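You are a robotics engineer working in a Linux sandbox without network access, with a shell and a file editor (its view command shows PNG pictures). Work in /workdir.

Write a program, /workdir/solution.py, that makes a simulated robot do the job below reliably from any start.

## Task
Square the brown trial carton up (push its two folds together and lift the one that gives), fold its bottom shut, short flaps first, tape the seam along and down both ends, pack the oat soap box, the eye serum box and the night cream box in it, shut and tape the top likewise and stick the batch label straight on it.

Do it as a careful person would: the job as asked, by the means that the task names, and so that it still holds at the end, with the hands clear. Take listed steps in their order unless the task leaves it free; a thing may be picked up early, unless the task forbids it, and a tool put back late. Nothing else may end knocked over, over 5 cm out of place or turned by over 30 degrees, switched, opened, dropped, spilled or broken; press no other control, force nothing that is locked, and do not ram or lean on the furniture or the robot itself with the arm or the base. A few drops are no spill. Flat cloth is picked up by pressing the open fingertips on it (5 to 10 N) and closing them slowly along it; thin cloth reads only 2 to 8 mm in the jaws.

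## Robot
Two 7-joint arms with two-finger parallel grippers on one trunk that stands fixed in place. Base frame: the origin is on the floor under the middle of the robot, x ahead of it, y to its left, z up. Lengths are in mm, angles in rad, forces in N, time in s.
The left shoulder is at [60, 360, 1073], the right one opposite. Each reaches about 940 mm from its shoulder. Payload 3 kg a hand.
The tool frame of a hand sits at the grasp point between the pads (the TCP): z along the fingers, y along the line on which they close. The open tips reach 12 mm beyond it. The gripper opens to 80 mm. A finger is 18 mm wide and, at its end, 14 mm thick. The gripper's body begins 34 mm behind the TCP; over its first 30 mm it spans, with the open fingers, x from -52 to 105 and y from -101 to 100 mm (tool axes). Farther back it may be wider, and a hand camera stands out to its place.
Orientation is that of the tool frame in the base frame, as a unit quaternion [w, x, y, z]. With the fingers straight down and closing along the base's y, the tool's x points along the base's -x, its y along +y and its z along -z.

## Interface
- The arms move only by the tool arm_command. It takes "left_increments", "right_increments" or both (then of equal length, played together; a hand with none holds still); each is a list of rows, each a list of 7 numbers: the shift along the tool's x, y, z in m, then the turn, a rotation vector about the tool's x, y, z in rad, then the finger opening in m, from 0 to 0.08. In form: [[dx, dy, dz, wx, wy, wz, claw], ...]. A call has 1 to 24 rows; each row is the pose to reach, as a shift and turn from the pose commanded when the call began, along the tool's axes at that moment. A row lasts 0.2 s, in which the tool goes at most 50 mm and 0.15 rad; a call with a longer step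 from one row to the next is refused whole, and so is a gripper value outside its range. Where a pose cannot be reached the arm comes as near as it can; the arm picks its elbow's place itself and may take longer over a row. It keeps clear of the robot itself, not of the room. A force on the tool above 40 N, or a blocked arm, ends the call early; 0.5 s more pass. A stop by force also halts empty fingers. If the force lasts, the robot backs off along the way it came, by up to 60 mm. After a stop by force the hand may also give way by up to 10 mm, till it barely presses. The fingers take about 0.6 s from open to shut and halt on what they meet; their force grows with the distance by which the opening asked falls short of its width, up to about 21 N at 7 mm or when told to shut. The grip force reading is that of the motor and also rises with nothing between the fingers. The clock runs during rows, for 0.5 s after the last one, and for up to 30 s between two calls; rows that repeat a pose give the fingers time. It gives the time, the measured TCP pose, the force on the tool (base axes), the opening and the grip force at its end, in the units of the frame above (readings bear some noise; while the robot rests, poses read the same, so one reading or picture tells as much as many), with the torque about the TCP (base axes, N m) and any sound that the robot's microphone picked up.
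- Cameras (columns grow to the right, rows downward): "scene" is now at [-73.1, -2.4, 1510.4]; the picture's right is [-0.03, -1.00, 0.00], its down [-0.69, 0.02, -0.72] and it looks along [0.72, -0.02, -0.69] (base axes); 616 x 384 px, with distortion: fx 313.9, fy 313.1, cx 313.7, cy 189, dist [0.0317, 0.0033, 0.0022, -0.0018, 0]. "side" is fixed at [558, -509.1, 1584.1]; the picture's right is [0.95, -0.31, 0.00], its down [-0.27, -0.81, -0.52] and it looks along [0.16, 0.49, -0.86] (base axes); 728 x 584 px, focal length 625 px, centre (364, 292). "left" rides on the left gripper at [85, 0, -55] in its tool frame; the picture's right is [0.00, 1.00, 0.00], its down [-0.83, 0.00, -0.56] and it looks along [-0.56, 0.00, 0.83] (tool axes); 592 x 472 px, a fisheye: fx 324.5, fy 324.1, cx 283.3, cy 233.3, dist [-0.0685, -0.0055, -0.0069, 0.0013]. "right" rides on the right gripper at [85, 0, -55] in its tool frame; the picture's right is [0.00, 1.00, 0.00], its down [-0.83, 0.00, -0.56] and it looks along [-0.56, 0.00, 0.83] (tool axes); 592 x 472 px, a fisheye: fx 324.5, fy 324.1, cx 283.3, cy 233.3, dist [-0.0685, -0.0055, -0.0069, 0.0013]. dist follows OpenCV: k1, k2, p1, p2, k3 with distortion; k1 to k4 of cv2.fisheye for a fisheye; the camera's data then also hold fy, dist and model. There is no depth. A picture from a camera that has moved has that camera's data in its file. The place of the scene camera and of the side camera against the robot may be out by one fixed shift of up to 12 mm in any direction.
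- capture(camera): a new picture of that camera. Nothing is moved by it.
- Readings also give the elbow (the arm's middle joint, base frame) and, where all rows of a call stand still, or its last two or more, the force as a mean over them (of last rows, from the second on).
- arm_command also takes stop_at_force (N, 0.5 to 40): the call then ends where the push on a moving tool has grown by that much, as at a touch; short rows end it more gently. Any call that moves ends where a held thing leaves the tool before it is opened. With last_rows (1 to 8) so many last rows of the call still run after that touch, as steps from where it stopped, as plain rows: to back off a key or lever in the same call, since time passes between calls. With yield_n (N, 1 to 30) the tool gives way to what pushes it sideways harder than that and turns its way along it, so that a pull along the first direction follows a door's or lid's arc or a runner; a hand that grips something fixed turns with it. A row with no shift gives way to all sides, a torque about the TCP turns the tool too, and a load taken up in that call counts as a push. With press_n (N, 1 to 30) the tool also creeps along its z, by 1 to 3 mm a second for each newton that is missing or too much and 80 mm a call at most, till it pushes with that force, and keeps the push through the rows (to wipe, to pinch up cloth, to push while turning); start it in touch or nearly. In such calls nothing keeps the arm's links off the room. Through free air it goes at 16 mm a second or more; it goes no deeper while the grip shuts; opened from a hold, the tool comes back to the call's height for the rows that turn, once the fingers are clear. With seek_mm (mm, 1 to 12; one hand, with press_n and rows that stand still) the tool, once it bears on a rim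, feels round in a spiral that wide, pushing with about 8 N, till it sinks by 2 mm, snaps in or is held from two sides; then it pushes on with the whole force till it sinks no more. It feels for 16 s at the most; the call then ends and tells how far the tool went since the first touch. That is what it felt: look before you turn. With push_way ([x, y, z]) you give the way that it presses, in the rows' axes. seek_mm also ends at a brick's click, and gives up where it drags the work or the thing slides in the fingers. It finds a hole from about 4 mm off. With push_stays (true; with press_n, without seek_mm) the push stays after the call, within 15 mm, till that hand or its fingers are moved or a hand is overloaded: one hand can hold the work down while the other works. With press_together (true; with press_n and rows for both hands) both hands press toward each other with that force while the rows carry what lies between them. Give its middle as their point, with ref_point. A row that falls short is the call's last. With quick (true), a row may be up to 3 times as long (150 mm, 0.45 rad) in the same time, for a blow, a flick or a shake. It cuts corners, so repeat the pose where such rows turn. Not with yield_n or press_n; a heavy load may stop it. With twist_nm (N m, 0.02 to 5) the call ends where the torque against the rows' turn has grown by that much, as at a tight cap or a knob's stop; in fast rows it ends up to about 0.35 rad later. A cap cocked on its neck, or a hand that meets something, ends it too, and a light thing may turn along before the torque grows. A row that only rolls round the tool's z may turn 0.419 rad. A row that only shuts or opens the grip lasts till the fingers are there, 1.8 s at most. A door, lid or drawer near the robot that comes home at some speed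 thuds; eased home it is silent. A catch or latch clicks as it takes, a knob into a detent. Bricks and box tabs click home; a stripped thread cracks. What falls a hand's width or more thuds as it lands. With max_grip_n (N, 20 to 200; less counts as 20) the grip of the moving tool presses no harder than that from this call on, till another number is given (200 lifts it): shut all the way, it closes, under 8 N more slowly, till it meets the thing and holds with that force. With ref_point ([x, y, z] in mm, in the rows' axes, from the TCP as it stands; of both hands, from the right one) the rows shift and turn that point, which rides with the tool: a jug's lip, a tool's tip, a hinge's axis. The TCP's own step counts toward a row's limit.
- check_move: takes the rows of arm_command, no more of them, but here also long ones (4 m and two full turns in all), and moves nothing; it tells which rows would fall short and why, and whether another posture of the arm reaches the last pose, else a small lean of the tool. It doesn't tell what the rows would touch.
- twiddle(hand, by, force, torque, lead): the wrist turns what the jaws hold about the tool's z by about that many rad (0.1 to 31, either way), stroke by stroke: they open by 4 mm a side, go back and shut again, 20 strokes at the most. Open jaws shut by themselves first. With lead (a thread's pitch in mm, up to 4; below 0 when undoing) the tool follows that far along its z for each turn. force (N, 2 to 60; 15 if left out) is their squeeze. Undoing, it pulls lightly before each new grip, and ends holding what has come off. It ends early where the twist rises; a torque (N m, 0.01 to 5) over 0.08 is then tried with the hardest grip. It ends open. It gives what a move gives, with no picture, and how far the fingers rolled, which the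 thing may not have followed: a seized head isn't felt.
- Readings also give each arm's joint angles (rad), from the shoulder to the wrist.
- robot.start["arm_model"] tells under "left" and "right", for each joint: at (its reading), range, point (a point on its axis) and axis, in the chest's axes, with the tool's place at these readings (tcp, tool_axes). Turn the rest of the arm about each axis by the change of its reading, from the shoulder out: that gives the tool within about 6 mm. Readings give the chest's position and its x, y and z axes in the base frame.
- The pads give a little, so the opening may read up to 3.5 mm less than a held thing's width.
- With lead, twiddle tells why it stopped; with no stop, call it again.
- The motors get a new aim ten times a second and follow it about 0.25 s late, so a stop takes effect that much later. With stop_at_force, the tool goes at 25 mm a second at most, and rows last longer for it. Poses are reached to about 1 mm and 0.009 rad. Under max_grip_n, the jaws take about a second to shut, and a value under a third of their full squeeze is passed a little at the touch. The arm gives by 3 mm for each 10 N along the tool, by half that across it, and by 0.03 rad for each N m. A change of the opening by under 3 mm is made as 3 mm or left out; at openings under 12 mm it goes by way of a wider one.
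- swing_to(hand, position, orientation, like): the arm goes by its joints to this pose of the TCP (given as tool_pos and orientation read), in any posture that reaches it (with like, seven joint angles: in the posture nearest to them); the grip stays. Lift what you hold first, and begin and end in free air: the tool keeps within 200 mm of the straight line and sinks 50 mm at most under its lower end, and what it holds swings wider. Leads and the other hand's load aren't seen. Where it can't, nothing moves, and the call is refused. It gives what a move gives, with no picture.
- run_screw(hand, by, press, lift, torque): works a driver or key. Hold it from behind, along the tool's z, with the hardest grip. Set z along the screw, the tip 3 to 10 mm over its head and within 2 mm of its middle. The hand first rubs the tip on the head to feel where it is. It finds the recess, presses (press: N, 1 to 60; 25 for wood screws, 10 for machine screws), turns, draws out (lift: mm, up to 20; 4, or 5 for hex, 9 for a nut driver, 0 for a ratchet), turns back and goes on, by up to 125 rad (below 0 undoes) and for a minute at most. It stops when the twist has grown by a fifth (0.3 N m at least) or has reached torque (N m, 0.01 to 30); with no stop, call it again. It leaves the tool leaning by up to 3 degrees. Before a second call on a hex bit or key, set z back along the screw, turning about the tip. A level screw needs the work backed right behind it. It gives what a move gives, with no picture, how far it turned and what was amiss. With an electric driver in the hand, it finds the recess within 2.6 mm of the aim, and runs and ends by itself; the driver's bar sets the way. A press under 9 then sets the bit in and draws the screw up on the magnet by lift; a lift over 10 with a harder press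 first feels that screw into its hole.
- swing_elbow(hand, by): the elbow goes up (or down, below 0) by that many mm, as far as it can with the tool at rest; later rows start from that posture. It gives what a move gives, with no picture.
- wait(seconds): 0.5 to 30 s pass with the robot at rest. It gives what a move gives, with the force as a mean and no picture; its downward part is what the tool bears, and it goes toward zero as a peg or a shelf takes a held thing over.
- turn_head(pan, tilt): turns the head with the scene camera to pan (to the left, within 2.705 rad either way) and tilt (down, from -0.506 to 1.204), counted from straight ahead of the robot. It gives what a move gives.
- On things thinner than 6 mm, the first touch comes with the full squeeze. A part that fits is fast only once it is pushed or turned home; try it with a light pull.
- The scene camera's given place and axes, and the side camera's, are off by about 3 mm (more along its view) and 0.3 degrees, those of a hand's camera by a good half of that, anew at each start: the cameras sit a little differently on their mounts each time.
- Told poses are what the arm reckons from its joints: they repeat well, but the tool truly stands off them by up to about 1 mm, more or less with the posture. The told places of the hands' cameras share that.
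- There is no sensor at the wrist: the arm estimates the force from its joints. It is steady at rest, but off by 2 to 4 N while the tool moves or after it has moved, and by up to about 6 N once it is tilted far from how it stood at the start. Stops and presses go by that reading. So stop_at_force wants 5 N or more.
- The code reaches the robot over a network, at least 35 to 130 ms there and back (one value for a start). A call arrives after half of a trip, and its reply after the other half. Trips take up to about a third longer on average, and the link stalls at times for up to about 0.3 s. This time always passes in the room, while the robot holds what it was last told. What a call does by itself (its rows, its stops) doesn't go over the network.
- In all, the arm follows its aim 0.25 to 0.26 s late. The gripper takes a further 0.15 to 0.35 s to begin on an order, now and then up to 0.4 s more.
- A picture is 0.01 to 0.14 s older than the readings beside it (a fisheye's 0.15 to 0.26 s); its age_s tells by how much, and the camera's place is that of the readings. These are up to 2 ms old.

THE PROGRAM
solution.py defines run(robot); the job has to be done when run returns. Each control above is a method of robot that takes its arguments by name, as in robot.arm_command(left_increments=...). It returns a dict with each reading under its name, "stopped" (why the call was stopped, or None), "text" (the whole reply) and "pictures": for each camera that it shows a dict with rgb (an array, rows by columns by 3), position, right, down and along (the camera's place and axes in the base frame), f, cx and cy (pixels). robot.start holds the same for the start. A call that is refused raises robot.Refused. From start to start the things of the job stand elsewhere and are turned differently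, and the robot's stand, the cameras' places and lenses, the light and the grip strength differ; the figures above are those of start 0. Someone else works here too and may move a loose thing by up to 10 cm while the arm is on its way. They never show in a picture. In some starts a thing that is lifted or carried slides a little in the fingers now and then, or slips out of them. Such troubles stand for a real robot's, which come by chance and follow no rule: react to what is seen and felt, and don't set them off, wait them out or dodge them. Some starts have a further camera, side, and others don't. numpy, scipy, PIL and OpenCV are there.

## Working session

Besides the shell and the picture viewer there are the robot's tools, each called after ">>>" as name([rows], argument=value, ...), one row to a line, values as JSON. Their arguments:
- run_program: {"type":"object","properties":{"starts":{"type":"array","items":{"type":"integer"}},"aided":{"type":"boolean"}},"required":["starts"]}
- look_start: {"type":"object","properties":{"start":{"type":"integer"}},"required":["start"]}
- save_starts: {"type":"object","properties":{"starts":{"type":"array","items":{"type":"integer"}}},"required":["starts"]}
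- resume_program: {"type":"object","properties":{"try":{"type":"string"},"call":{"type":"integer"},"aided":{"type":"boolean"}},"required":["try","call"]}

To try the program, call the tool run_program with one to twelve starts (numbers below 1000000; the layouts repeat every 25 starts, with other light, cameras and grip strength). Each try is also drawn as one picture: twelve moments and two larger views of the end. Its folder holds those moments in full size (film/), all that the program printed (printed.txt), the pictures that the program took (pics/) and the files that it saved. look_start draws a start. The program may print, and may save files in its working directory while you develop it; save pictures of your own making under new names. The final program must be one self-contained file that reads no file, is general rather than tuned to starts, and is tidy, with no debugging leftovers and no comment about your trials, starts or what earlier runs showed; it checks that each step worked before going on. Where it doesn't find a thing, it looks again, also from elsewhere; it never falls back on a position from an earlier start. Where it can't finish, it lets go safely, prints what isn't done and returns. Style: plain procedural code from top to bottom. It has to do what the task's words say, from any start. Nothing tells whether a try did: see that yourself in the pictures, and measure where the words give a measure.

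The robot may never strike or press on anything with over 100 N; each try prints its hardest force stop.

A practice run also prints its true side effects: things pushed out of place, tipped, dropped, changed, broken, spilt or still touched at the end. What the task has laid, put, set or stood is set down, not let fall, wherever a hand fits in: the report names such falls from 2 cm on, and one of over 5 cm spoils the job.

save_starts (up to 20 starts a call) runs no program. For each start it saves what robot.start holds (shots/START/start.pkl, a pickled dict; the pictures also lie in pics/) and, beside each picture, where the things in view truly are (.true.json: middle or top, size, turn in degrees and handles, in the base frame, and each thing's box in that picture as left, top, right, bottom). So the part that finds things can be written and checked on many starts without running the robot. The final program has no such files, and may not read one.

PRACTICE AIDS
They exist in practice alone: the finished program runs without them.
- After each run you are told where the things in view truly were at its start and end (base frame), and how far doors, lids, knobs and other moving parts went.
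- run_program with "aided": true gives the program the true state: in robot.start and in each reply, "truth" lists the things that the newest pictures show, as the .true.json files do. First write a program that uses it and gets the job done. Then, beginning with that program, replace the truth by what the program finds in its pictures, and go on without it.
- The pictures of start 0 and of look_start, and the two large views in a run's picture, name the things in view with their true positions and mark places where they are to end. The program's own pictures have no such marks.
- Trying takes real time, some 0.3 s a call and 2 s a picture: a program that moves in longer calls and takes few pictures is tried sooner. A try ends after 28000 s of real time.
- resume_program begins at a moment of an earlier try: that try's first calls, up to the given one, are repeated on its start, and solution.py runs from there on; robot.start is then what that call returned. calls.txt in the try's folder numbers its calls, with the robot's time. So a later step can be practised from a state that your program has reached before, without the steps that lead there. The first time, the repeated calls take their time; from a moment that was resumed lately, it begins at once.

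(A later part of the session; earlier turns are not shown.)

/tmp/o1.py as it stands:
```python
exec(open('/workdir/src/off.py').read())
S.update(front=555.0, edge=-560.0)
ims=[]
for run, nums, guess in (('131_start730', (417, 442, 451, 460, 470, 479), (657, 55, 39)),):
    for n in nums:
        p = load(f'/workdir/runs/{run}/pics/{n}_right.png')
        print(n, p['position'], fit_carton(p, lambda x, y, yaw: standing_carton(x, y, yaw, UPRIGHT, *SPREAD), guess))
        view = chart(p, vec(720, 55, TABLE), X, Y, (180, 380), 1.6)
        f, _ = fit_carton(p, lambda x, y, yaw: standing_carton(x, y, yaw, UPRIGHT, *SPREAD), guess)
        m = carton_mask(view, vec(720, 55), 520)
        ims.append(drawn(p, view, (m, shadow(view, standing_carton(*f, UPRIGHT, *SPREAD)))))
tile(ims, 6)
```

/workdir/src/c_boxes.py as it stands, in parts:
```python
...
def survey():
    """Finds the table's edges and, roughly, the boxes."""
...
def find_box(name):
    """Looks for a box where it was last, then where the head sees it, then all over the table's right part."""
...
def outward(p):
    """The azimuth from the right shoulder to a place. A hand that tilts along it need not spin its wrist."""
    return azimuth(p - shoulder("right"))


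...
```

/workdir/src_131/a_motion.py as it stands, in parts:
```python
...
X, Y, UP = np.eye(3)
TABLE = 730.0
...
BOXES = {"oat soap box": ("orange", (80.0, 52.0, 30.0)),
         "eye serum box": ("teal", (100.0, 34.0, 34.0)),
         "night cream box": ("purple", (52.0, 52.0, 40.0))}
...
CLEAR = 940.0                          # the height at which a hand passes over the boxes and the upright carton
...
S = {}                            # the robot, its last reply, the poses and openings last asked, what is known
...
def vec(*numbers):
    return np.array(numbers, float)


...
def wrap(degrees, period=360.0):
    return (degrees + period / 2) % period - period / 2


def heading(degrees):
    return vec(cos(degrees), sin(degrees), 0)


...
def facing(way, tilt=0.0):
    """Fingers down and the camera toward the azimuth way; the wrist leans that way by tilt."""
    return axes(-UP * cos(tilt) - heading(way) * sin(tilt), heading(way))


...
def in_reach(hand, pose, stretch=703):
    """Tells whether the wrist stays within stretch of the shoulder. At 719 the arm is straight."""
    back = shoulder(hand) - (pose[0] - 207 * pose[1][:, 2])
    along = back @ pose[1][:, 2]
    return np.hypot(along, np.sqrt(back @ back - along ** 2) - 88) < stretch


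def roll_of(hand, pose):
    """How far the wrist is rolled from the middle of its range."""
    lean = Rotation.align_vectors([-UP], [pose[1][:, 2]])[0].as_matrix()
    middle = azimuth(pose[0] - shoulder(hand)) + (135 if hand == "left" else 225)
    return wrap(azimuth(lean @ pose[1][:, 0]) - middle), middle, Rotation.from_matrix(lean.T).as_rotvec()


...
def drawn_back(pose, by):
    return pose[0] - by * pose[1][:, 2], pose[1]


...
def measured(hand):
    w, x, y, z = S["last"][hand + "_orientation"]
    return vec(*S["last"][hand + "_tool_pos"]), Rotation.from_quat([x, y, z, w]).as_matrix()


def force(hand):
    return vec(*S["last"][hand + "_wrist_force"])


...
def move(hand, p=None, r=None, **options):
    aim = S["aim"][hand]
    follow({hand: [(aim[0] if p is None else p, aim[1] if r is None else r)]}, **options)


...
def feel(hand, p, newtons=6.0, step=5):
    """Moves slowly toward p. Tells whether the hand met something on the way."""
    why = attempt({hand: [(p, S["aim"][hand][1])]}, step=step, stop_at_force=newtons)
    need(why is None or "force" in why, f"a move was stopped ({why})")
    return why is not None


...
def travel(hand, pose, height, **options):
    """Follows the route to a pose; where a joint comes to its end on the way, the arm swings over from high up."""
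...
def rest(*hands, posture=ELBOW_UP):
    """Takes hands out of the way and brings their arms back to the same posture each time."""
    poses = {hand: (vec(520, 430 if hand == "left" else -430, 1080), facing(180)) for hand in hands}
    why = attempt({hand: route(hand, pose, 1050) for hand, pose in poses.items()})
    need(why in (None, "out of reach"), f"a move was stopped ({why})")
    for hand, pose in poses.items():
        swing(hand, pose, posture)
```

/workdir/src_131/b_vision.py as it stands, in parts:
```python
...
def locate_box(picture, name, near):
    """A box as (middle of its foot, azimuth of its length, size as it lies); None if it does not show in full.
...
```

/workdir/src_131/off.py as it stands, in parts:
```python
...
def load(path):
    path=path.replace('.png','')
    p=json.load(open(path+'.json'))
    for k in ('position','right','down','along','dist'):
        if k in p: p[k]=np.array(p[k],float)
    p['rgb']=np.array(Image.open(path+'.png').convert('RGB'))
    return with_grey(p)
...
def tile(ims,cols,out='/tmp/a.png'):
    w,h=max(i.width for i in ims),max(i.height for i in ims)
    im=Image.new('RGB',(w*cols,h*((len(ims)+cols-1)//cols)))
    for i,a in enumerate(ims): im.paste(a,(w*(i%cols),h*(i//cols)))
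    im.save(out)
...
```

View /tmp/a.png

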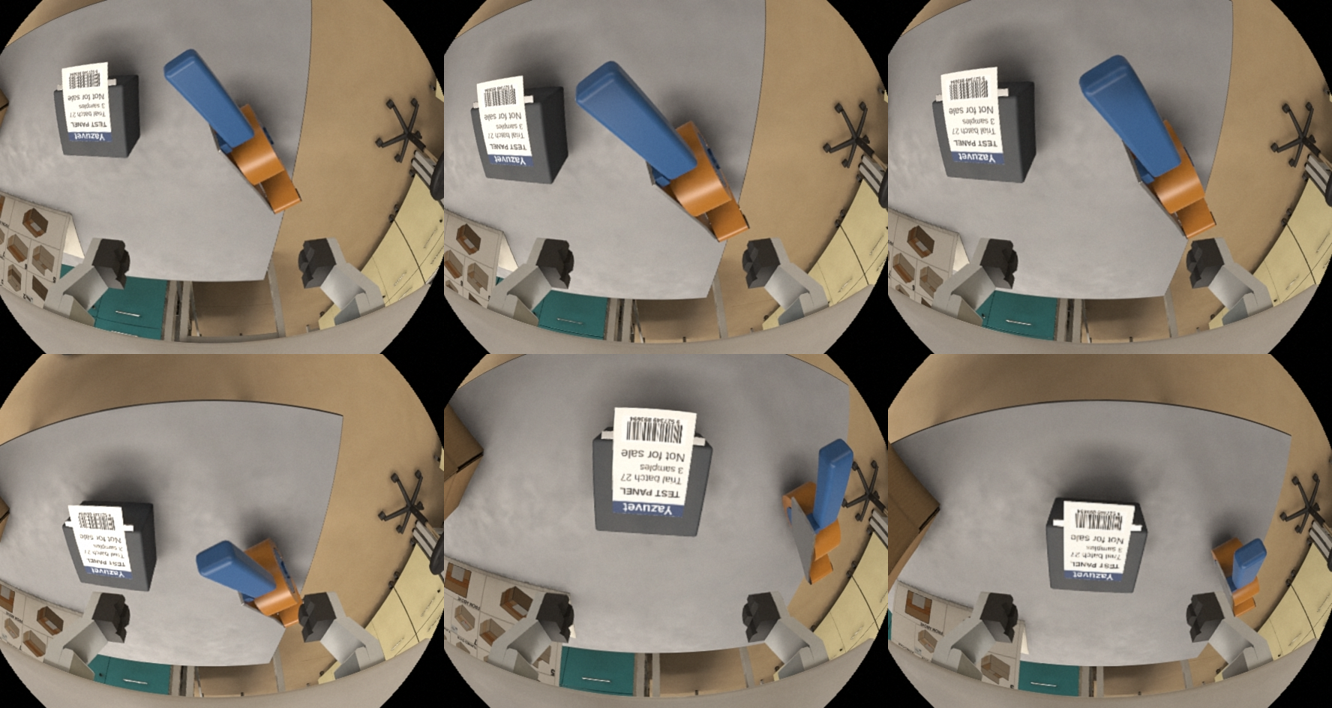

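```bash
cd /workdir/src; sed -i 's/shadow(view, standing_carton(\*f, UPRIGHT, \*SPREAD))/shadow(view, [standing_carton(*f, UPRIGHT, *SPREAD)])/; s/m = carton_mask(view, vec(720, 55), 520)/m = tinted(view, "brown")/' /tmp/o1.py; python3 /tmp/o1.py
```

```text
417 [ 656.7   53.7 1300.4] (array([657.3,  56.4,  40. ]), np.float64(0.9767579279101832))
442 [ 655.8   54.8 1300.8] (array([670.6,  39.1,  45.5]), np.float64(0.9469182125895411))
451 [ 656.    53.9 1300.9] (array([636.9,  82.6,  38.7]), np.float64(0.9669996877926943))
460 [ 655.8   54.4 1300.7] (array([670.6,  37.8,  44.8]), np.float64(0.9463574423480083))
470 [ 655.5   54.  1300.9] (array([636.2,  83.2,  38.6]), np.float64(0.9654902452008893))
479 [ 655.4   54.6 1300.8] (array([670.9,  36.8,  45.1]), np.float64(0.9464458825687112))
```

View /tmp/a.png

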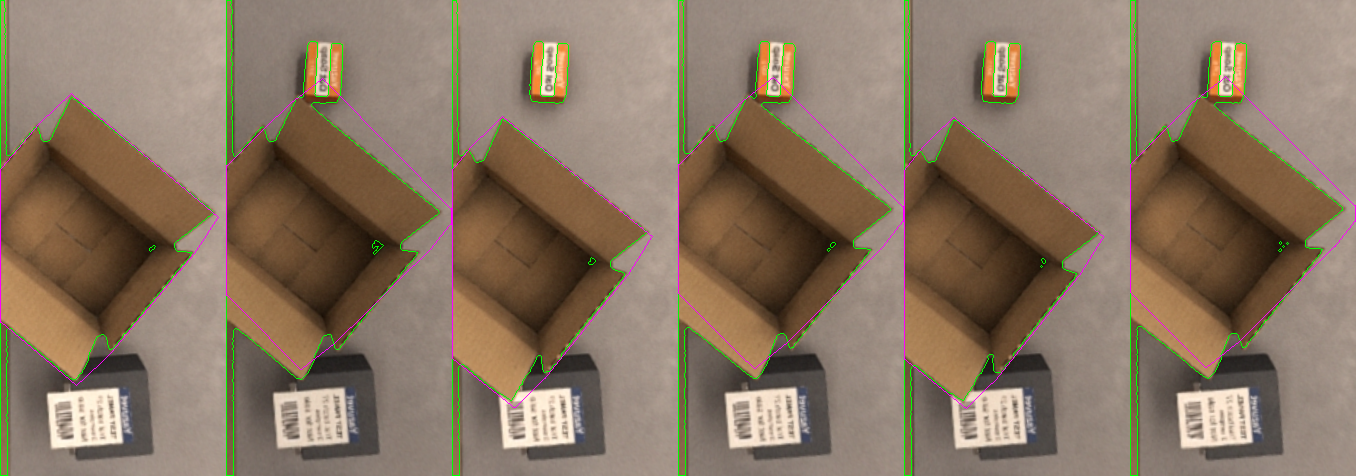

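```bash
cd /workdir; for r in 131_start727 131_start729; do echo $r; awk '{printf "%s %s %s; ", $1, $2, substr($4,1,3)}' runs/$r/calls.txt | tr ';' '\n' | awk '$2>20 && $2<125 {printf "%s;", $0}'; echo; done; echo; awk '$2>880 && $2<1075 {printf "%s %s %s; ", $1, $2, substr($4,1,3)}' runs/131_start727/calls.txt; echo; ls runs/131_start727/pics | grep png | sort -n | tr '\n' ' '; grep -l -i broken runs/*/printed.txt | head
```

```text
131_start727
 16 20.6 wai; 17 20.7 cap; 18 22.9 arm; 19 25.9 arm; 20 27.7 arm; 21 29.1 arm; 22 31.0 arm; 23 32.7 arm; 24 33.9 arm; 25 35.5 arm; 26 36.5 wai; 27 36.6 cap; 28 42.6 arm; 29 43.6 wai; 30 43.7 cap; 31 45.7 arm; 32 48.7 arm; 33 50.5 arm; 34 51.9 arm; 35 57.1 arm; 36 58.5 arm; 37 60.0 arm; 38 61.6 arm; 39 62.7 wai; 40 62.8 cap; 41 67.7 arm; 42 68.8 wai; 43 68.8 cap; 44 71.3 arm; 45 74.2 arm; 46 76.7 arm; 47 78.1 arm; 48 81.6 arm; 49 83.2 arm; 50 84.4 arm; 51 86.1 arm; 52 87.2 wai; 53 87.3 cap; 54 90.9 arm; 55 91.9 swi; 56 93.7 arm; 57 94.5 swi; 58 94.5 cap; 59 98.0 arm; 60 99.0 wai; 61 99.2 cap; 62 104.2 arm; 63 105.6 arm; 64 107.4 arm; 65 109.4 arm; 66 113.3 arm; 67 114.9 arm; 68 120.1 arm; 69 121.1 swi;
131_start729
 15 21.7 arm; 16 22.8 wai; 17 22.9 cap; 18 24.9 arm; 19 27.8 arm; 20 29.7 arm; 21 31.1 arm; 22 34.6 arm; 23 36.4 arm; 24 37.5 arm; 25 39.1 arm; 26 40.2 wai; 27 40.2 cap; 28 45.6 arm; 29 46.6 wai; 30 46.7 cap; 31 48.7 arm; 32 51.7 arm; 33 52.8 arm; 34 54.2 arm; 35 58.5 arm; 36 59.9 arm; 37 61.1 arm; 38 62.6 arm; 39 63.7 wai; 40 63.8 cap; 41 67.1 arm; 42 68.1 wai; 43 68.2 cap; 44 73.8 arm; 45 74.9 wai; 46 75.0 cap; 47 77.5 arm; 48 80.6 arm; 49 82.5 arm; 50 84.0 arm; 51 87.7 arm; 52 89.4 arm; 53 91.3 arm; 54 92.9 arm; 55 93.9 wai; 56 94.0 cap; 57 97.6 arm; 58 99.0 swi; 59 100.8 arm; 60 101.5 swi; 61 101.6 cap; 62 104.2 arm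; 63 105.3 wai; 64 105.4 cap; 65 110.4 arm; 66 111.7 arm; 67 113.5 arm; 68 115.3 arm; 69 120.7 arm; 70 121.7 arm; 71 123.0 arm;

372 880.6 arm; 373 883.2 arm; 374 886.5 arm; 375 892.0 arm; 376 894.9 arm; 377 896.7 arm; 378 897.9 arm; 379 900.7 arm; 380 906.0 arm; 381 910.2 arm; 382 911.3 wai; 383 911.3 cap; 384 912.5 wai; 385 912.5 cap; 386 914.3 arm; 387 915.4 wai; 388 915.5 cap; 389 916.6 wai; 390 916.7 cap; 391 921.0 arm; 392 923.2 arm; 393 924.2 wai; 394 924.3 cap; 395 926.3 arm; 396 929.4 arm; 397 930.1 arm; 398 931.7 arm; 399 937.1 arm; 400 938.3 arm; 401 939.4 wai; 402 939.4 cap; 403 945.2 arm; 404 948.0 arm; 405 949.0 wai; 406 949.1 cap; 407 950.2 wai; 408 950.3 cap; 409 954.5 arm; 410 956.6 arm; 411 957.7 wai; 412 957.8 cap; 413 959.7 arm; 414 962.7 arm; 415 964.0 arm; 416 965.4 arm; 417 966.8 arm; 418 969.1 arm; 419 971.7 arm; 420 975.2 arm; 421 980.6 arm; 422 982.9 arm; 423 984.7 arm; 424 985.7 arm; 425 988.2 arm; 426 991.6 arm; 427 992.7 wai; 428 992.8 cap; 429 993.9 wai; 430 994.0 cap; 431 995.8 arm; 432 996.8 wai; 433 996.9 cap; 434 998.0 wai; 435 998.1 cap; 436 1003.1 arm; 437 1006.4 arm; 438 1007.5 wai; 439 1007.7 cap; 440 1009.5 arm; 441 1012.5 arm; 442 1013.6 arm; 443 1015.0 arm; 444 1016.6 arm; 445 1019.7 arm; 446 1025.1 arm; 447 1027.7 arm; 448 1031.2 arm; 449 1036.6 arm; 450 1038.0 arm; 451 1040.5 arm; 452 1042.4 arm; 453 1044.9 arm; 454 1050.3 arm; 455 1054.4 arm; 456 1055.5 wai; 457 1055.6 cap; 458 1056.7 wai; 459 1056.7 cap; 460 1058.5 arm; 461 1059.6 wai; 462 1059.6 cap; 463 1065.3 arm; 464 1067.1 arm; 465 1071.2 swi; 
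000_left.png 000_right.png 000_scene.png 000_side.png 006_scene.png 009_right.png 013_right.png 016_right.png 020_right.png 033_right.png 037_right.png 050_right.png 054_right.png 067_right.png 073_scene.png 076_left.png 091_left.png 138_right.png 156_right.png 159_right.png 171_right.png 189_right.png 193_right.png 219_right.png 222_right.png 225_scene.png 228_left.png 231_scene.png 234_left.png 243_left.png 257_right.png 307_right.png 309_right.png 313_right.png 318_left.png 324_right.png 343_right.png 359_right.png 375_right.png 378_right.png 390_right.png 407_right.png 410_right.png 412_right.png 416_right.png 435_right.png 437_right.png 440_right.png 442_right.png 446_right.png 455_right.png 459_right.png 461_right.png 465_right.png 482_right.png 484_right.png 487_right.png 489_right.png 493_right.png 512_right.png 514_right.png 517_right.png 541_right.png 544_right.png 547_left.png 550_left.png 564_right.png 615_right.png 617_right.png 620_right.png 625_left.png 631_right.png 648_right.png 651_left.png 655_left.png 667_right.png 677_right.png 693_right.png 696_right.png 698_right.png 719_right.png 721_right.png 724_left.png 733_left.png 
```

View /workdir/runs/131_start727/film.png

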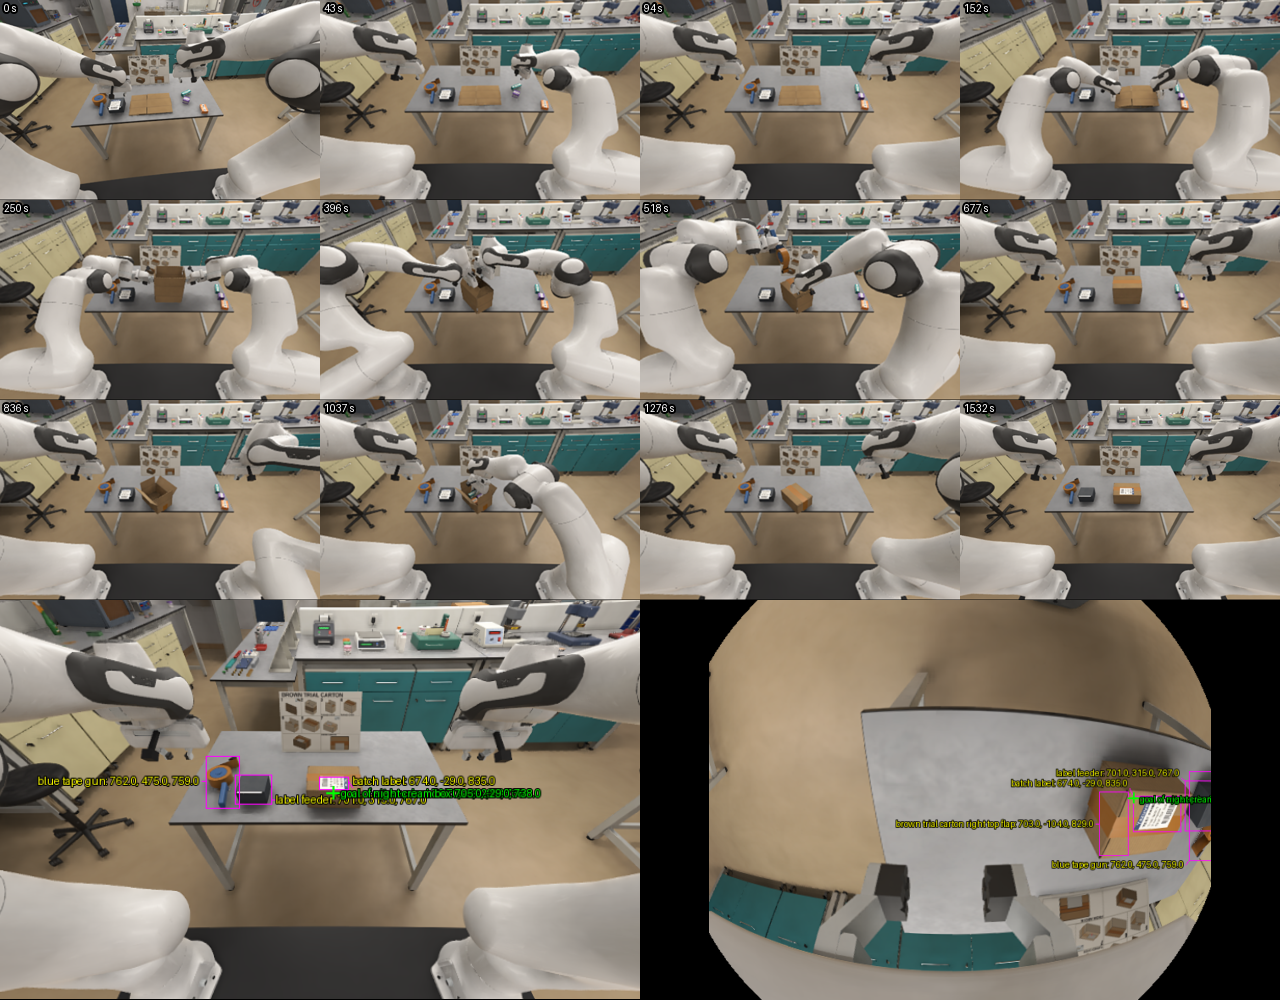

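```bash
cd /workdir/src; cat > /tmp/o2.py <<'EOF'
exec(open('/workdir/src/off.py').read())
S.update(front=555.0, edge=-560.0)
ims=[]
for n in (416, 446, 455, 465, 487, 493):
    p = load(f'/workdir/runs/131_start727/pics/{n}_right.png')
    b = locate_box(p, 'night cream box', vec(713, -498, TABLE))
    print(n, p['position'], b)
    ims.append(Image.fromarray(p['rgb']))
tile(ims, 3)
EOF
python3 /tmp/o2.py
```

```text
416 [ 586.  -499.   946.9] (array([ 698.3, -502.6,  730. ]), np.float64(166.00625969556825), (52.0, 52.0, 40.0))
446 [ 678.  -499.9  957.3] (array([ 698.9, -501.7,  730. ]), np.float64(75.98395015153419), (52.0, 52.0, 40.0))
455 [ 609.4 -502.5  996.2] (array([ 726.1, -436.2,  730. ]), np.float64(74.5963432918338), (52.0, 52.0, 40.0))
465 [ 712.9 -429.7  957.4] (array([ 729.8, -434.5,  730. ]), np.float64(75.62640819081545), (52.0, 52.0, 40.0))
487 [ 651.2   56.6 1300.5] None
493 [ 792.  -501.1  951.2] None
```

View /tmp/a.png

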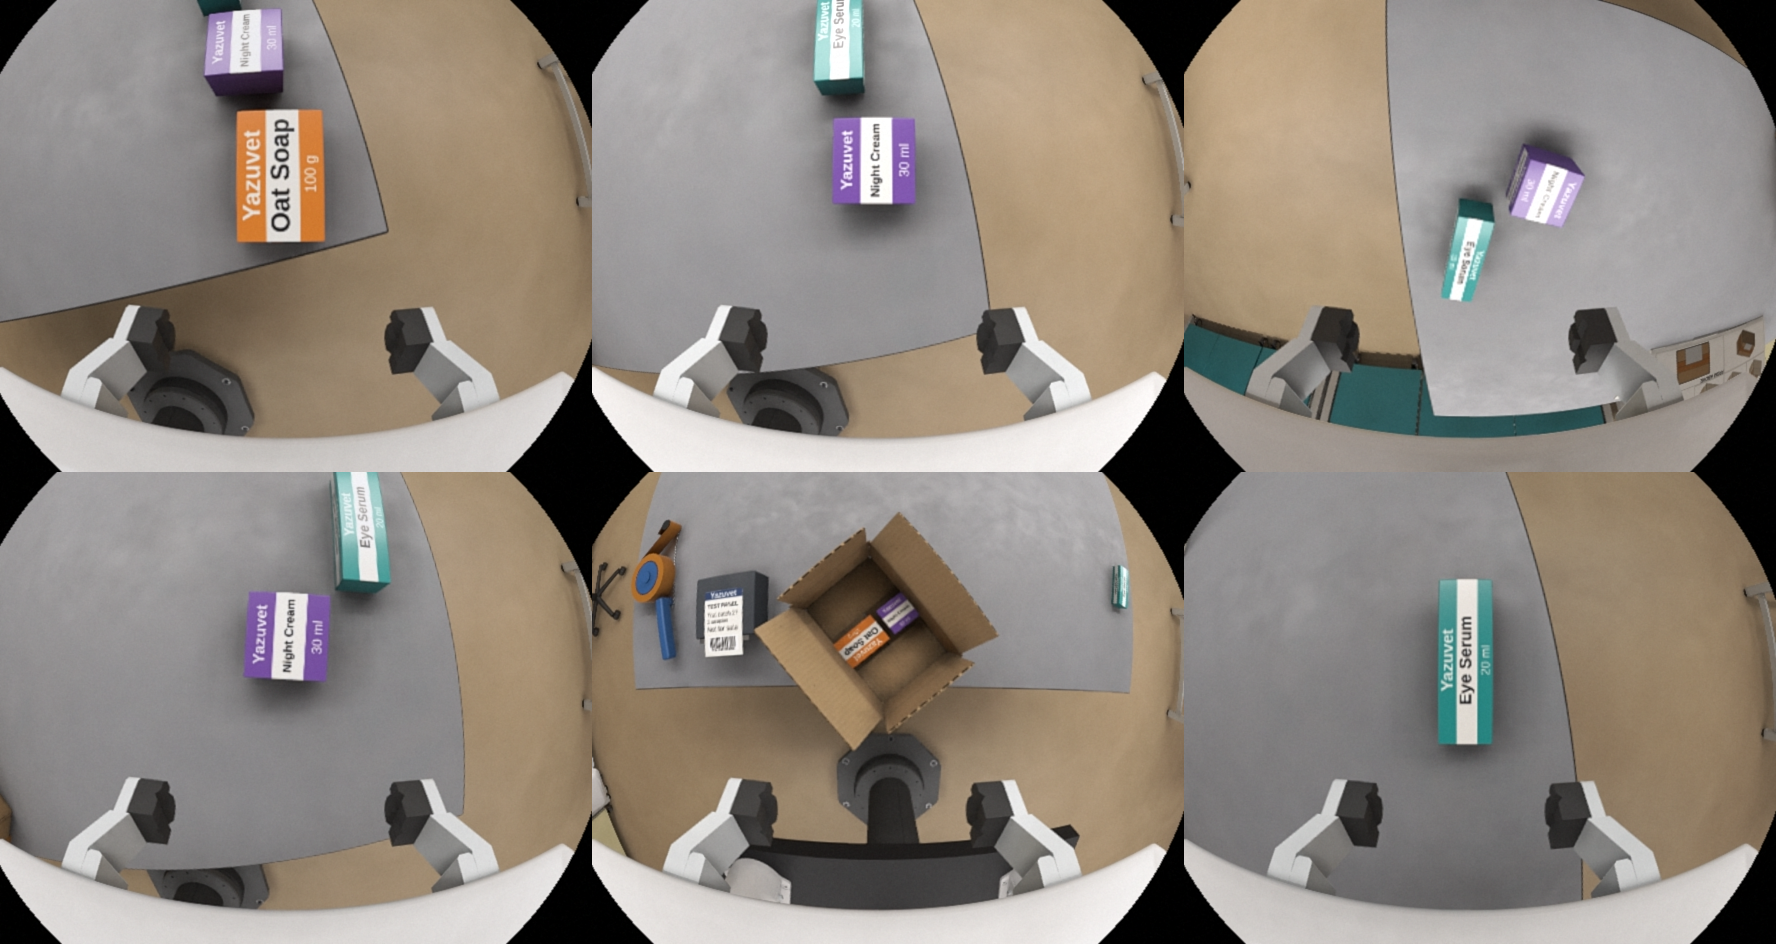

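```bash
cd /workdir/src; cat > /tmp/t5.txt <<'EOF'
survey()
step = {0: 5, 1: 2}[int(S["edge"] > -480)]
for name in BOXES:
    p, yaw, size = find_box(name)
    way = min(yaw + np.arange(0, 360, 180), key=lambda w: abs(roll_of("right", (p, facing(w)))[0]))
    pose = p + UP * (size[2] + 1) + heading(way + 90) * (size[1] / 2 + 46), facing(way, -30 if abs(wrap(way - outward(p))) < 60 else 0)
    if not in_reach("right", pose): continue
    travel("right", drawn_back(pose, 60), CLEAR, claw=76)
    hit = feel("right", pose[0], 7, step=step)
    print("PRESS", name, "step", step, hit, [l for l in S["last"]["text"].split("\n") if "stopped" in l or "heard" in l], force("right"), (measured("right")[0] - pose[0]))
    move("right", drawn_back(S["aim"]["right"], 110)[0], step=25)
rest("right")
EOF
PEEK=0 ./mk.py dev "$(cat /tmp/t5.txt)"
```

```text
(no output)
```

>>> run_program(starts=[727,725,718,719], aided=true)

```text
start 727: the program ran to its end; ended at 35 s after 22 calls; force stops 0; side effects: none; picture: runs/132_start727/film.png
truly, at the start (base frame, mm): brown trial carton middle [735.0, 105.0, 732.0], turned -90.0 degrees; oat soap box middle [617.0, -418.0, 745.0], turned -3.0 degrees; brown trial carton inside top [690.0, 105.0, 808.0], turned -90.0 degrees; eye serum box middle [833.0, -316.0, 747.0], turned 118.0 degrees; night cream box middle [730.0, -294.0, 750.0], turned 59.0 degrees; batch label middle [675.0, 315.0, 805.0], turned -90.0 degrees; label feeder middle [701.0, 315.0, 767.0], turned -90.0 degrees; brown trial carton left bottom flap middle [650.0, 140.0, 738.0], turned to 0.0 degrees (shut 90.0, open 0.0); brown trial carton front bottom flap middle [646.0, 105.0, 732.0], turned to 0.0 degrees (shut 90.0, open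 0.0); brown trial carton left wall middle [735.0, 140.0, 738.0], turned to 2.0 degrees (shut 90.0, open 0.0); brown trial carton left top flap middle [820.0, 140.0, 738.0], turned to 0.0 degrees (shut 90.0, open 0.0); brown trial carton front top flap middle [824.0, 105.0, 732.0], turned to 0.0 degrees (shut 90.0, open 0.0); brown trial carton back bottom flap middle [646.0, -45.0, 741.0], turned to 0.0 degrees (shut 90.0, open 0.0); blue tape gun middle [764.0, 469.0, 759.0], turned 10.0 degrees; brown trial carton back wall middle [735.0, -45.0, 741.0], turned to 178.0 degrees (shut 90.0, open 0.0); brown trial carton back top flap middle [824.0, -45.0, 741.0], turned to 0.0 degrees (shut 90.0, open 0.0)
truly, at the end (base frame, mm): brown trial carton middle [735.0, 105.0, 732.0], turned -90.0 degrees; oat soap box middle [617.0, -418.0, 745.0], turned -3.0 degrees; brown trial carton inside top [690.0, 105.0, 808.0], turned -90.0 degrees; eye serum box middle [833.0, -316.0, 747.0], turned 118.0 degrees; night cream box middle [730.0, -294.0, 750.0], turned 59.0 degrees; batch label middle [675.0, 315.0, 805.0], turned -90.0 degrees; label feeder middle [701.0, 315.0, 767.0], turned -90.0 degrees; blue tape gun middle [764.0, 469.0, 759.0], turned 10.0 degrees
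truly, parts that move: brown trial carton left bottom flap turns from 90 (shut) to 0 (open) degrees: 0 at the start, 0 to 0 on the way, 0 at the end; brown trial carton front bottom flap turns from 90 (shut) to 0 (open) degrees: 0 at the start, 0 to 0 on the way, 0 at the end; brown trial carton left wall turns from 90 (shut) to 0 (open) degrees: 2 at the start, 2 to 2 on the way, 2 at the end; brown trial carton left top flap turns from 90 (shut) to 0 (open) degrees: 0 at the start, 0 to 0 on the way, 0 at the end; brown trial carton front top flap turns from 90 (shut) to 0 (open) degrees: 0 at the start, 0 to 0 on the way, 0 at the end; brown trial carton back bottom flap turns from 90 (shut) to 0 (open) degrees: 0 at the start, 0 to 0 on the way, 0 at the end; brown trial carton back wall turns from 90 (shut) to 0 (open) degrees: 178 at the start, 178 to 178 on the way, 178 at the end; brown trial carton back top flap turns from 90 (shut) to 0 (open) degrees: 0 at the start, 0 to 0 on the way, 0 at the end
PRESS night cream box step 5 True ["stopped in row 12 (right hand): the force on the tool changed by as much as was asked; the commanded pose now lies on the row's line, as far along as the tool got"]END @22 t=34.7 real=26

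start 725: the program ran to its end; ended at 44 s after 23 calls; force stops 0; side effects: none; picture: runs/132_start725/film.png
truly, at the start (base frame, mm): oat soap box middle [609.0, -346.0, 745.0], turned 164.0 degrees; brown trial carton inside top [690.0, 105.0, 808.0], turned -90.0 degrees; eye serum box middle [826.0, -206.0, 747.0], turned -142.0 degrees; night cream box middle [751.0, -374.0, 750.0], turned -60.0 degrees; batch label middle [675.0, 315.0, 805.0], turned -90.0 degrees; label feeder middle [701.0, 315.0, 767.0], turned -90.0 degrees; brown trial carton left bottom flap middle [650.0, 140.0, 738.0], turned to 0.0 degrees (shut 90.0, open 0.0); brown trial carton right bottom flap middle [650.0, -80.0, 734.0], turned to -0.0 degrees (shut 90.0, open 0.0); brown trial carton front bottom flap middle [646.0, 105.0, 732.0], turned to 0.0 degrees (shut 90.0, open 0.0); brown trial carton left wall middle [735.0, 140.0, 738.0], turned to 2.0 degrees (shut 90.0, open 0.0); brown trial carton back bottom flap middle [646.0, -45.0, 741.0], turned to 0.0 degrees (shut 90.0, open 0.0); brown trial carton right wall middle [735.0, -80.0, 734.0], turned to 2.0 degrees (shut 90.0, open 0.0); brown trial carton left top flap middle [820.0, 140.0, 738.0], turned to 0.0 degrees (shut 90.0, open 0.0); brown trial carton back wall middle [735.0, -45.0, 741.0], turned to 178.0 degrees (shut 90.0, open 0.0); brown trial carton front top flap middle [824.0, 105.0, 732.0], turned to 0.0 degrees (shut 90.0, open 0.0); brown trial carton right top flap middle [820.0, -80.0, 734.0], turned to -0.0 degrees (shut 90.0, open 0.0)
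truly, at the end (base frame, mm): oat soap box middle [690.0, -291.0, 745.0], turned 163.0 degrees; brown trial carton inside top [690.0, 105.0, 808.0], turned -90.0 degrees; eye serum box middle [826.0, -206.0, 747.0], turned -142.0 degrees; night cream box middle [751.0, -374.0, 750.0], turned -60.0 degrees; batch label middle [675.0, 315.0, 805.0], turned -90.0 degrees; label feeder middle [701.0, 315.0, 767.0], turned -90.0 degrees; blue tape gun middle [764.0, 469.0, 759.0], turned 10.0 degrees
truly, parts that move: brown trial carton left bottom flap turns from 90 (shut) to 0 (open) degrees: 0 at the start, 0 to 0 on the way, 0 at the end; brown trial carton right bottom flap turns from 90 (shut) to 0 (open) degrees: -0 at the start, -0 to -0 on the way, -0 at the end; brown trial carton front bottom flap turns from 90 (shut) to 0 (open) degrees: 0 at the start, 0 to 0 on the way, 0 at the end; brown trial carton left wall turns from 90 (shut) to 0 (open) degrees: 2 at the start, 2 to 2 on the way, 2 at the end; brown trial carton back bottom flap turns from 90 (shut) to 0 (open) degrees: 0 at the start, 0 to 0 on the way, 0 at the end; brown trial carton right wall turns from 90 (shut) to 0 (open) degrees: 2 at the start, 2 to 2 on the way, 2 at the end; brown trial carton left top flap turns from 90 (shut) to 0 (open) degrees: 0 at the start, 0 to 0 on the way, 0 at the end; brown trial carton back wall turns from 90 (shut) to 0 (open) degrees: 178 at the start, 178 to 178 on the way, 178 at the end
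PRESS night cream box step 5 True ["stopped in row 11 (right hand): the force on the tool changed by as much as was asked; the commanded pose now lies on the row's line, as far along as the tool got"]END @23 t=43.8 real=31

start 718: the program ran to its end; ended at 72 s after 28 calls; force stops 0; side effects: none; picture: runs/132_start718/film.png
truly, at the start (base frame, mm): brown trial carton middle [735.0, 255.0, 732.0], turned -90.0 degrees; oat soap box middle [668.0, -141.0, 745.0], turned 93.0 degrees; brown trial carton inside top [690.0, 255.0, 808.0], turned -90.0 degrees; eye serum box middle [698.0, -275.0, 747.0], turned -57.0 degrees; night cream box middle [583.0, -252.0, 750.0], turned 109.0 degrees; batch label middle [675.0, 465.0, 805.0], turned -90.0 degrees; brown trial carton left bottom flap middle [650.0, 290.0, 738.0], turned to 0.0 degrees (shut 90.0, open 0.0); brown trial carton front bottom flap middle [646.0, 255.0, 732.0], turned to 0.0 degrees (shut 90.0, open 0.0); brown trial carton back bottom flap middle [646.0, 105.0, 741.0], turned to 0.0 degrees (shut 90.0, open 0.0); label feeder middle [701.0, 465.0, 767.0], turned -90.0 degrees; brown trial carton left wall middle [735.0, 290.0, 738.0], turned to 2.0 degrees (shut 90.0, open 0.0); brown trial carton back wall middle [735.0, 105.0, 741.0], turned to 178.0 degrees (shut 90.0, open 0.0); brown trial carton left top flap middle [820.0, 290.0, 738.0], turned to 0.0 degrees (shut 90.0, open 0.0); brown trial carton front top flap middle [824.0, 255.0, 732.0], turned to 0.0 degrees (shut 90.0, open 0.0)
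truly, at the end (base frame, mm): brown trial carton middle [735.0, 255.0, 732.0], turned -90.0 degrees; oat soap box middle [668.0, -141.0, 745.0], turned 93.0 degrees; brown trial carton inside top [690.0, 255.0, 808.0], turned -90.0 degrees; eye serum box middle [698.0, -275.0, 747.0], turned -57.0 degrees; night cream box middle [583.0, -252.0, 750.0], turned 109.0 degrees; batch label middle [675.0, 465.0, 805.0], turned -90.0 degrees; label feeder middle [701.0, 465.0, 767.0], turned -90.0 degrees; brown trial carton left bottom flap middle [650.0, 290.0, 738.0], turned to 0.0 degrees (shut 90.0, open 0.0); brown trial carton front bottom flap middle [646.0, 255.0, 732.0], turned to 0.0 degrees (shut 90.0, open 0.0); brown trial carton left wall middle [735.0, 290.0, 738.0], turned to 2.0 degrees (shut 90.0, open 0.0)
truly, parts that move: brown trial carton left bottom flap turns from 90 (shut) to 0 (open) degrees: 0 at the start, 0 to 0 on the way, 0 at the end; brown trial carton front bottom flap turns from 90 (shut) to 0 (open) degrees: 0 at the start, 0 to 0 on the way, 0 at the end; brown trial carton back bottom flap turns from 90 (shut) to 0 (open) degrees: 0 at the start, 0 to 0 on the way, 0 at the end; brown trial carton left wall turns from 90 (shut) to 0 (open) degrees: 2 at the start, 2 to 2 on the way, 2 at the end; brown trial carton back wall turns from 90 (shut) to 0 (open) degrees: 178 at the start, 178 to 178 on the way, 178 at the end; brown trial carton left top flap turns from 90 (shut) to 0 (open) degrees: 0 at the start, 0 to 0 on the way, 0 at the end; brown trial carton front top flap turns from 90 (shut) to 0 (open) degrees: 0 at the start, 0 to 0 on the way, 0 at the end; brown trial carton back top flap turns from 90 (shut) to 0 (open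) degrees: 0 at the start, 0 to 0 on the way, 0 at the end
PRESS night cream box step 2 False [] [ 0.4 -0.5 -0.7] [-0.3  0.3  2.2]
END @28 t=72.4 real=51

start 719: the program ran to its end; ended at 48 s after 24 calls; force stops 0; side effects: none; picture: runs/132_start719/film.png
truly, at the start (base frame, mm): brown trial carton middle [727.0, 301.0, 732.0], turned -80.0 degrees; oat soap box middle [643.0, -246.0, 745.0], turned -155.0 degrees; brown trial carton inside top [683.0, 293.0, 808.0], turned -80.0 degrees; eye serum box middle [791.0, -21.0, 747.0], turned -38.0 degrees; night cream box middle [616.0, -84.0, 750.0], turned -18.0 degrees; batch label middle [679.0, 500.0, 805.0], turned -89.0 degrees; brown trial carton left bottom flap middle [637.0, 320.0, 738.0], turned to 0.0 degrees (shut 90.0, open 0.0); brown trial carton front bottom flap middle [639.0, 285.0, 732.0], turned to 0.0 degrees (shut 90.0, open 0.0); brown trial carton right bottom flap middle [677.0, 104.0, 734.0], turned to -0.0 degrees (shut 90.0, open 0.0); brown trial carton back bottom flap middle [666.0, 137.0, 741.0], turned to 0.0 degrees (shut 90.0, open 0.0); label feeder middle [705.0, 501.0, 767.0], turned -89.0 degrees; brown trial carton left wall middle [720.0, 335.0, 738.0], turned to 2.0 degrees (shut 90.0, open 0.0)
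truly, at the end (base frame, mm): brown trial carton middle [727.0, 301.0, 732.0], turned -80.0 degrees; oat soap box middle [643.0, -246.0, 745.0], turned -155.0 degrees; brown trial carton inside top [683.0, 293.0, 808.0], turned -80.0 degrees; eye serum box middle [791.0, -21.0, 747.0], turned -38.0 degrees; night cream box middle [616.0, -84.0, 750.0], turned -18.0 degrees; batch label middle [679.0, 500.0, 805.0], turned -89.0 degrees; label feeder middle [705.0, 501.0, 767.0], turned -89.0 degrees; brown trial carton left bottom flap middle [637.0, 320.0, 738.0], turned to 0.0 degrees (shut 90.0, open 0.0); brown trial carton front bottom flap middle [639.0, 285.0, 732.0], turned to 0.0 degrees (shut 90.0, open 0.0); brown trial carton left wall middle [720.0, 335.0, 738.0], turned to 2.0 degrees (shut 90.0, open 0.0)
truly, parts that move: brown trial carton left bottom flap turns from 90 (shut) to 0 (open) degrees: 0 at the start, 0 to 0 on the way, 0 at the end; brown trial carton front bottom flap turns from 90 (shut) to 0 (open) degrees: 0 at the start, 0 to 0 on the way, 0 at the end; brown trial carton right bottom flap turns from 90 (shut) to 0 (open) degrees: -0 at the start, -0 to -0 on the way, -0 at the end; brown trial carton back bottom flap turns from 90 (shut) to 0 (open) degrees: 0 at the start, 0 to 0 on the way, 0 at the end; brown trial carton left wall turns from 90 (shut) to 0 (open) degrees: 2 at the start, 2 to 2 on the way, 2 at the end; brown trial carton right wall turns from 90 (shut) to 0 (open) degrees: 2 at the start, 2 to 2 on the way, 2 at the end; brown trial carton back wall turns from 90 (shut) to 0 (open) degrees: 178 at the start, 178 to 178 on the way, 178 at the end; brown trial carton right top flap turns from 90 (shut) to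 0 (open) degrees: -0 at the start, -0 to -0 on the way, -0 at the end
PRESS night cream box step 2 True ["stopped in row 4 (right hand): the force on the tool changed by as much as was asked; the commanded pose now lies on the row's line, as far along as the tool got"] END @24 t=48.3 real=34
```

```bash
cd /workdir; grep -E 'PRESS|EXC|\*\*' runs/132_start*/log.txt | cut -c1-330
```

```text
runs/132_start718/log.txt:PRESS oat soap box step 2 True ["stopped in row 4 (right hand): the force on the tool changed by as much as was asked; the commanded pose now lies on the row's line, as far along as the tool got"] [1.2 0.7 1.3] [ 0.4 -0.  11.2]
runs/132_start718/log.txt:PRESS eye serum box step 2 True ["stopped in row 5 (right hand): the force on the tool changed by as much as was asked; the commanded pose now lies on the row's line, as far along as the tool got"] [-0.4  0.  -0.1] [ 0.6 -0.  10.9]
runs/132_start718/log.txt:PRESS night cream box step 2 False [] [ 0.4 -0.5 -0.7] [-0.3  0.3  2.2]
runs/132_start719/log.txt:PRESS oat soap box step 2 True ["stopped in row 3 (right hand): the force on the tool changed by as much as was asked; the commanded pose now lies on the row's line, as far along as the tool got"] [ 1.1 -3.   2.1] [ 0.5  0.3 11. ]
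runs/132_start719/log.txt:PRESS night cream box step 2 True ["stopped in row 4 (right hand): the force on the tool changed by as much as was asked; the commanded pose now lies on the row's line, as far along as the tool got"] [-0.3 -3.   2.3] [ 0.4 -0.2 11.1]
runs/132_start725/log.txt:PRESS oat soap box step 5 False [] [-0.4 -0.1  2.8] [-0.1 -0.   0. ]
runs/132_start725/log.txt:PRESS night cream box step 5 True ["stopped in row 11 (right hand): the force on the tool changed by as much as was asked; the commanded pose now lies on the row's line, as far along as the tool got"] [0.7 0.5 1.8] [-3.8  6.3 13.5]
runs/132_start727/log.txt:PRESS oat soap box step 5 True ["stopped in row 12 (right hand): the force on the tool changed by as much as was asked; the commanded pose now lies on the row's line, as far along as the tool got"] [-1.1 -0.1 -1.2] [ 0.3  0.2 11.2]
runs/132_start727/log.txt:PRESS night cream box step 5 True ["stopped in row 12 (right hand): the force on the tool changed by as much as was asked; the commanded pose now lies on the row's line, as far along as the tool got"] [-0.8 -0.9  1.1] [-0.1 -0.1 10.9]
```

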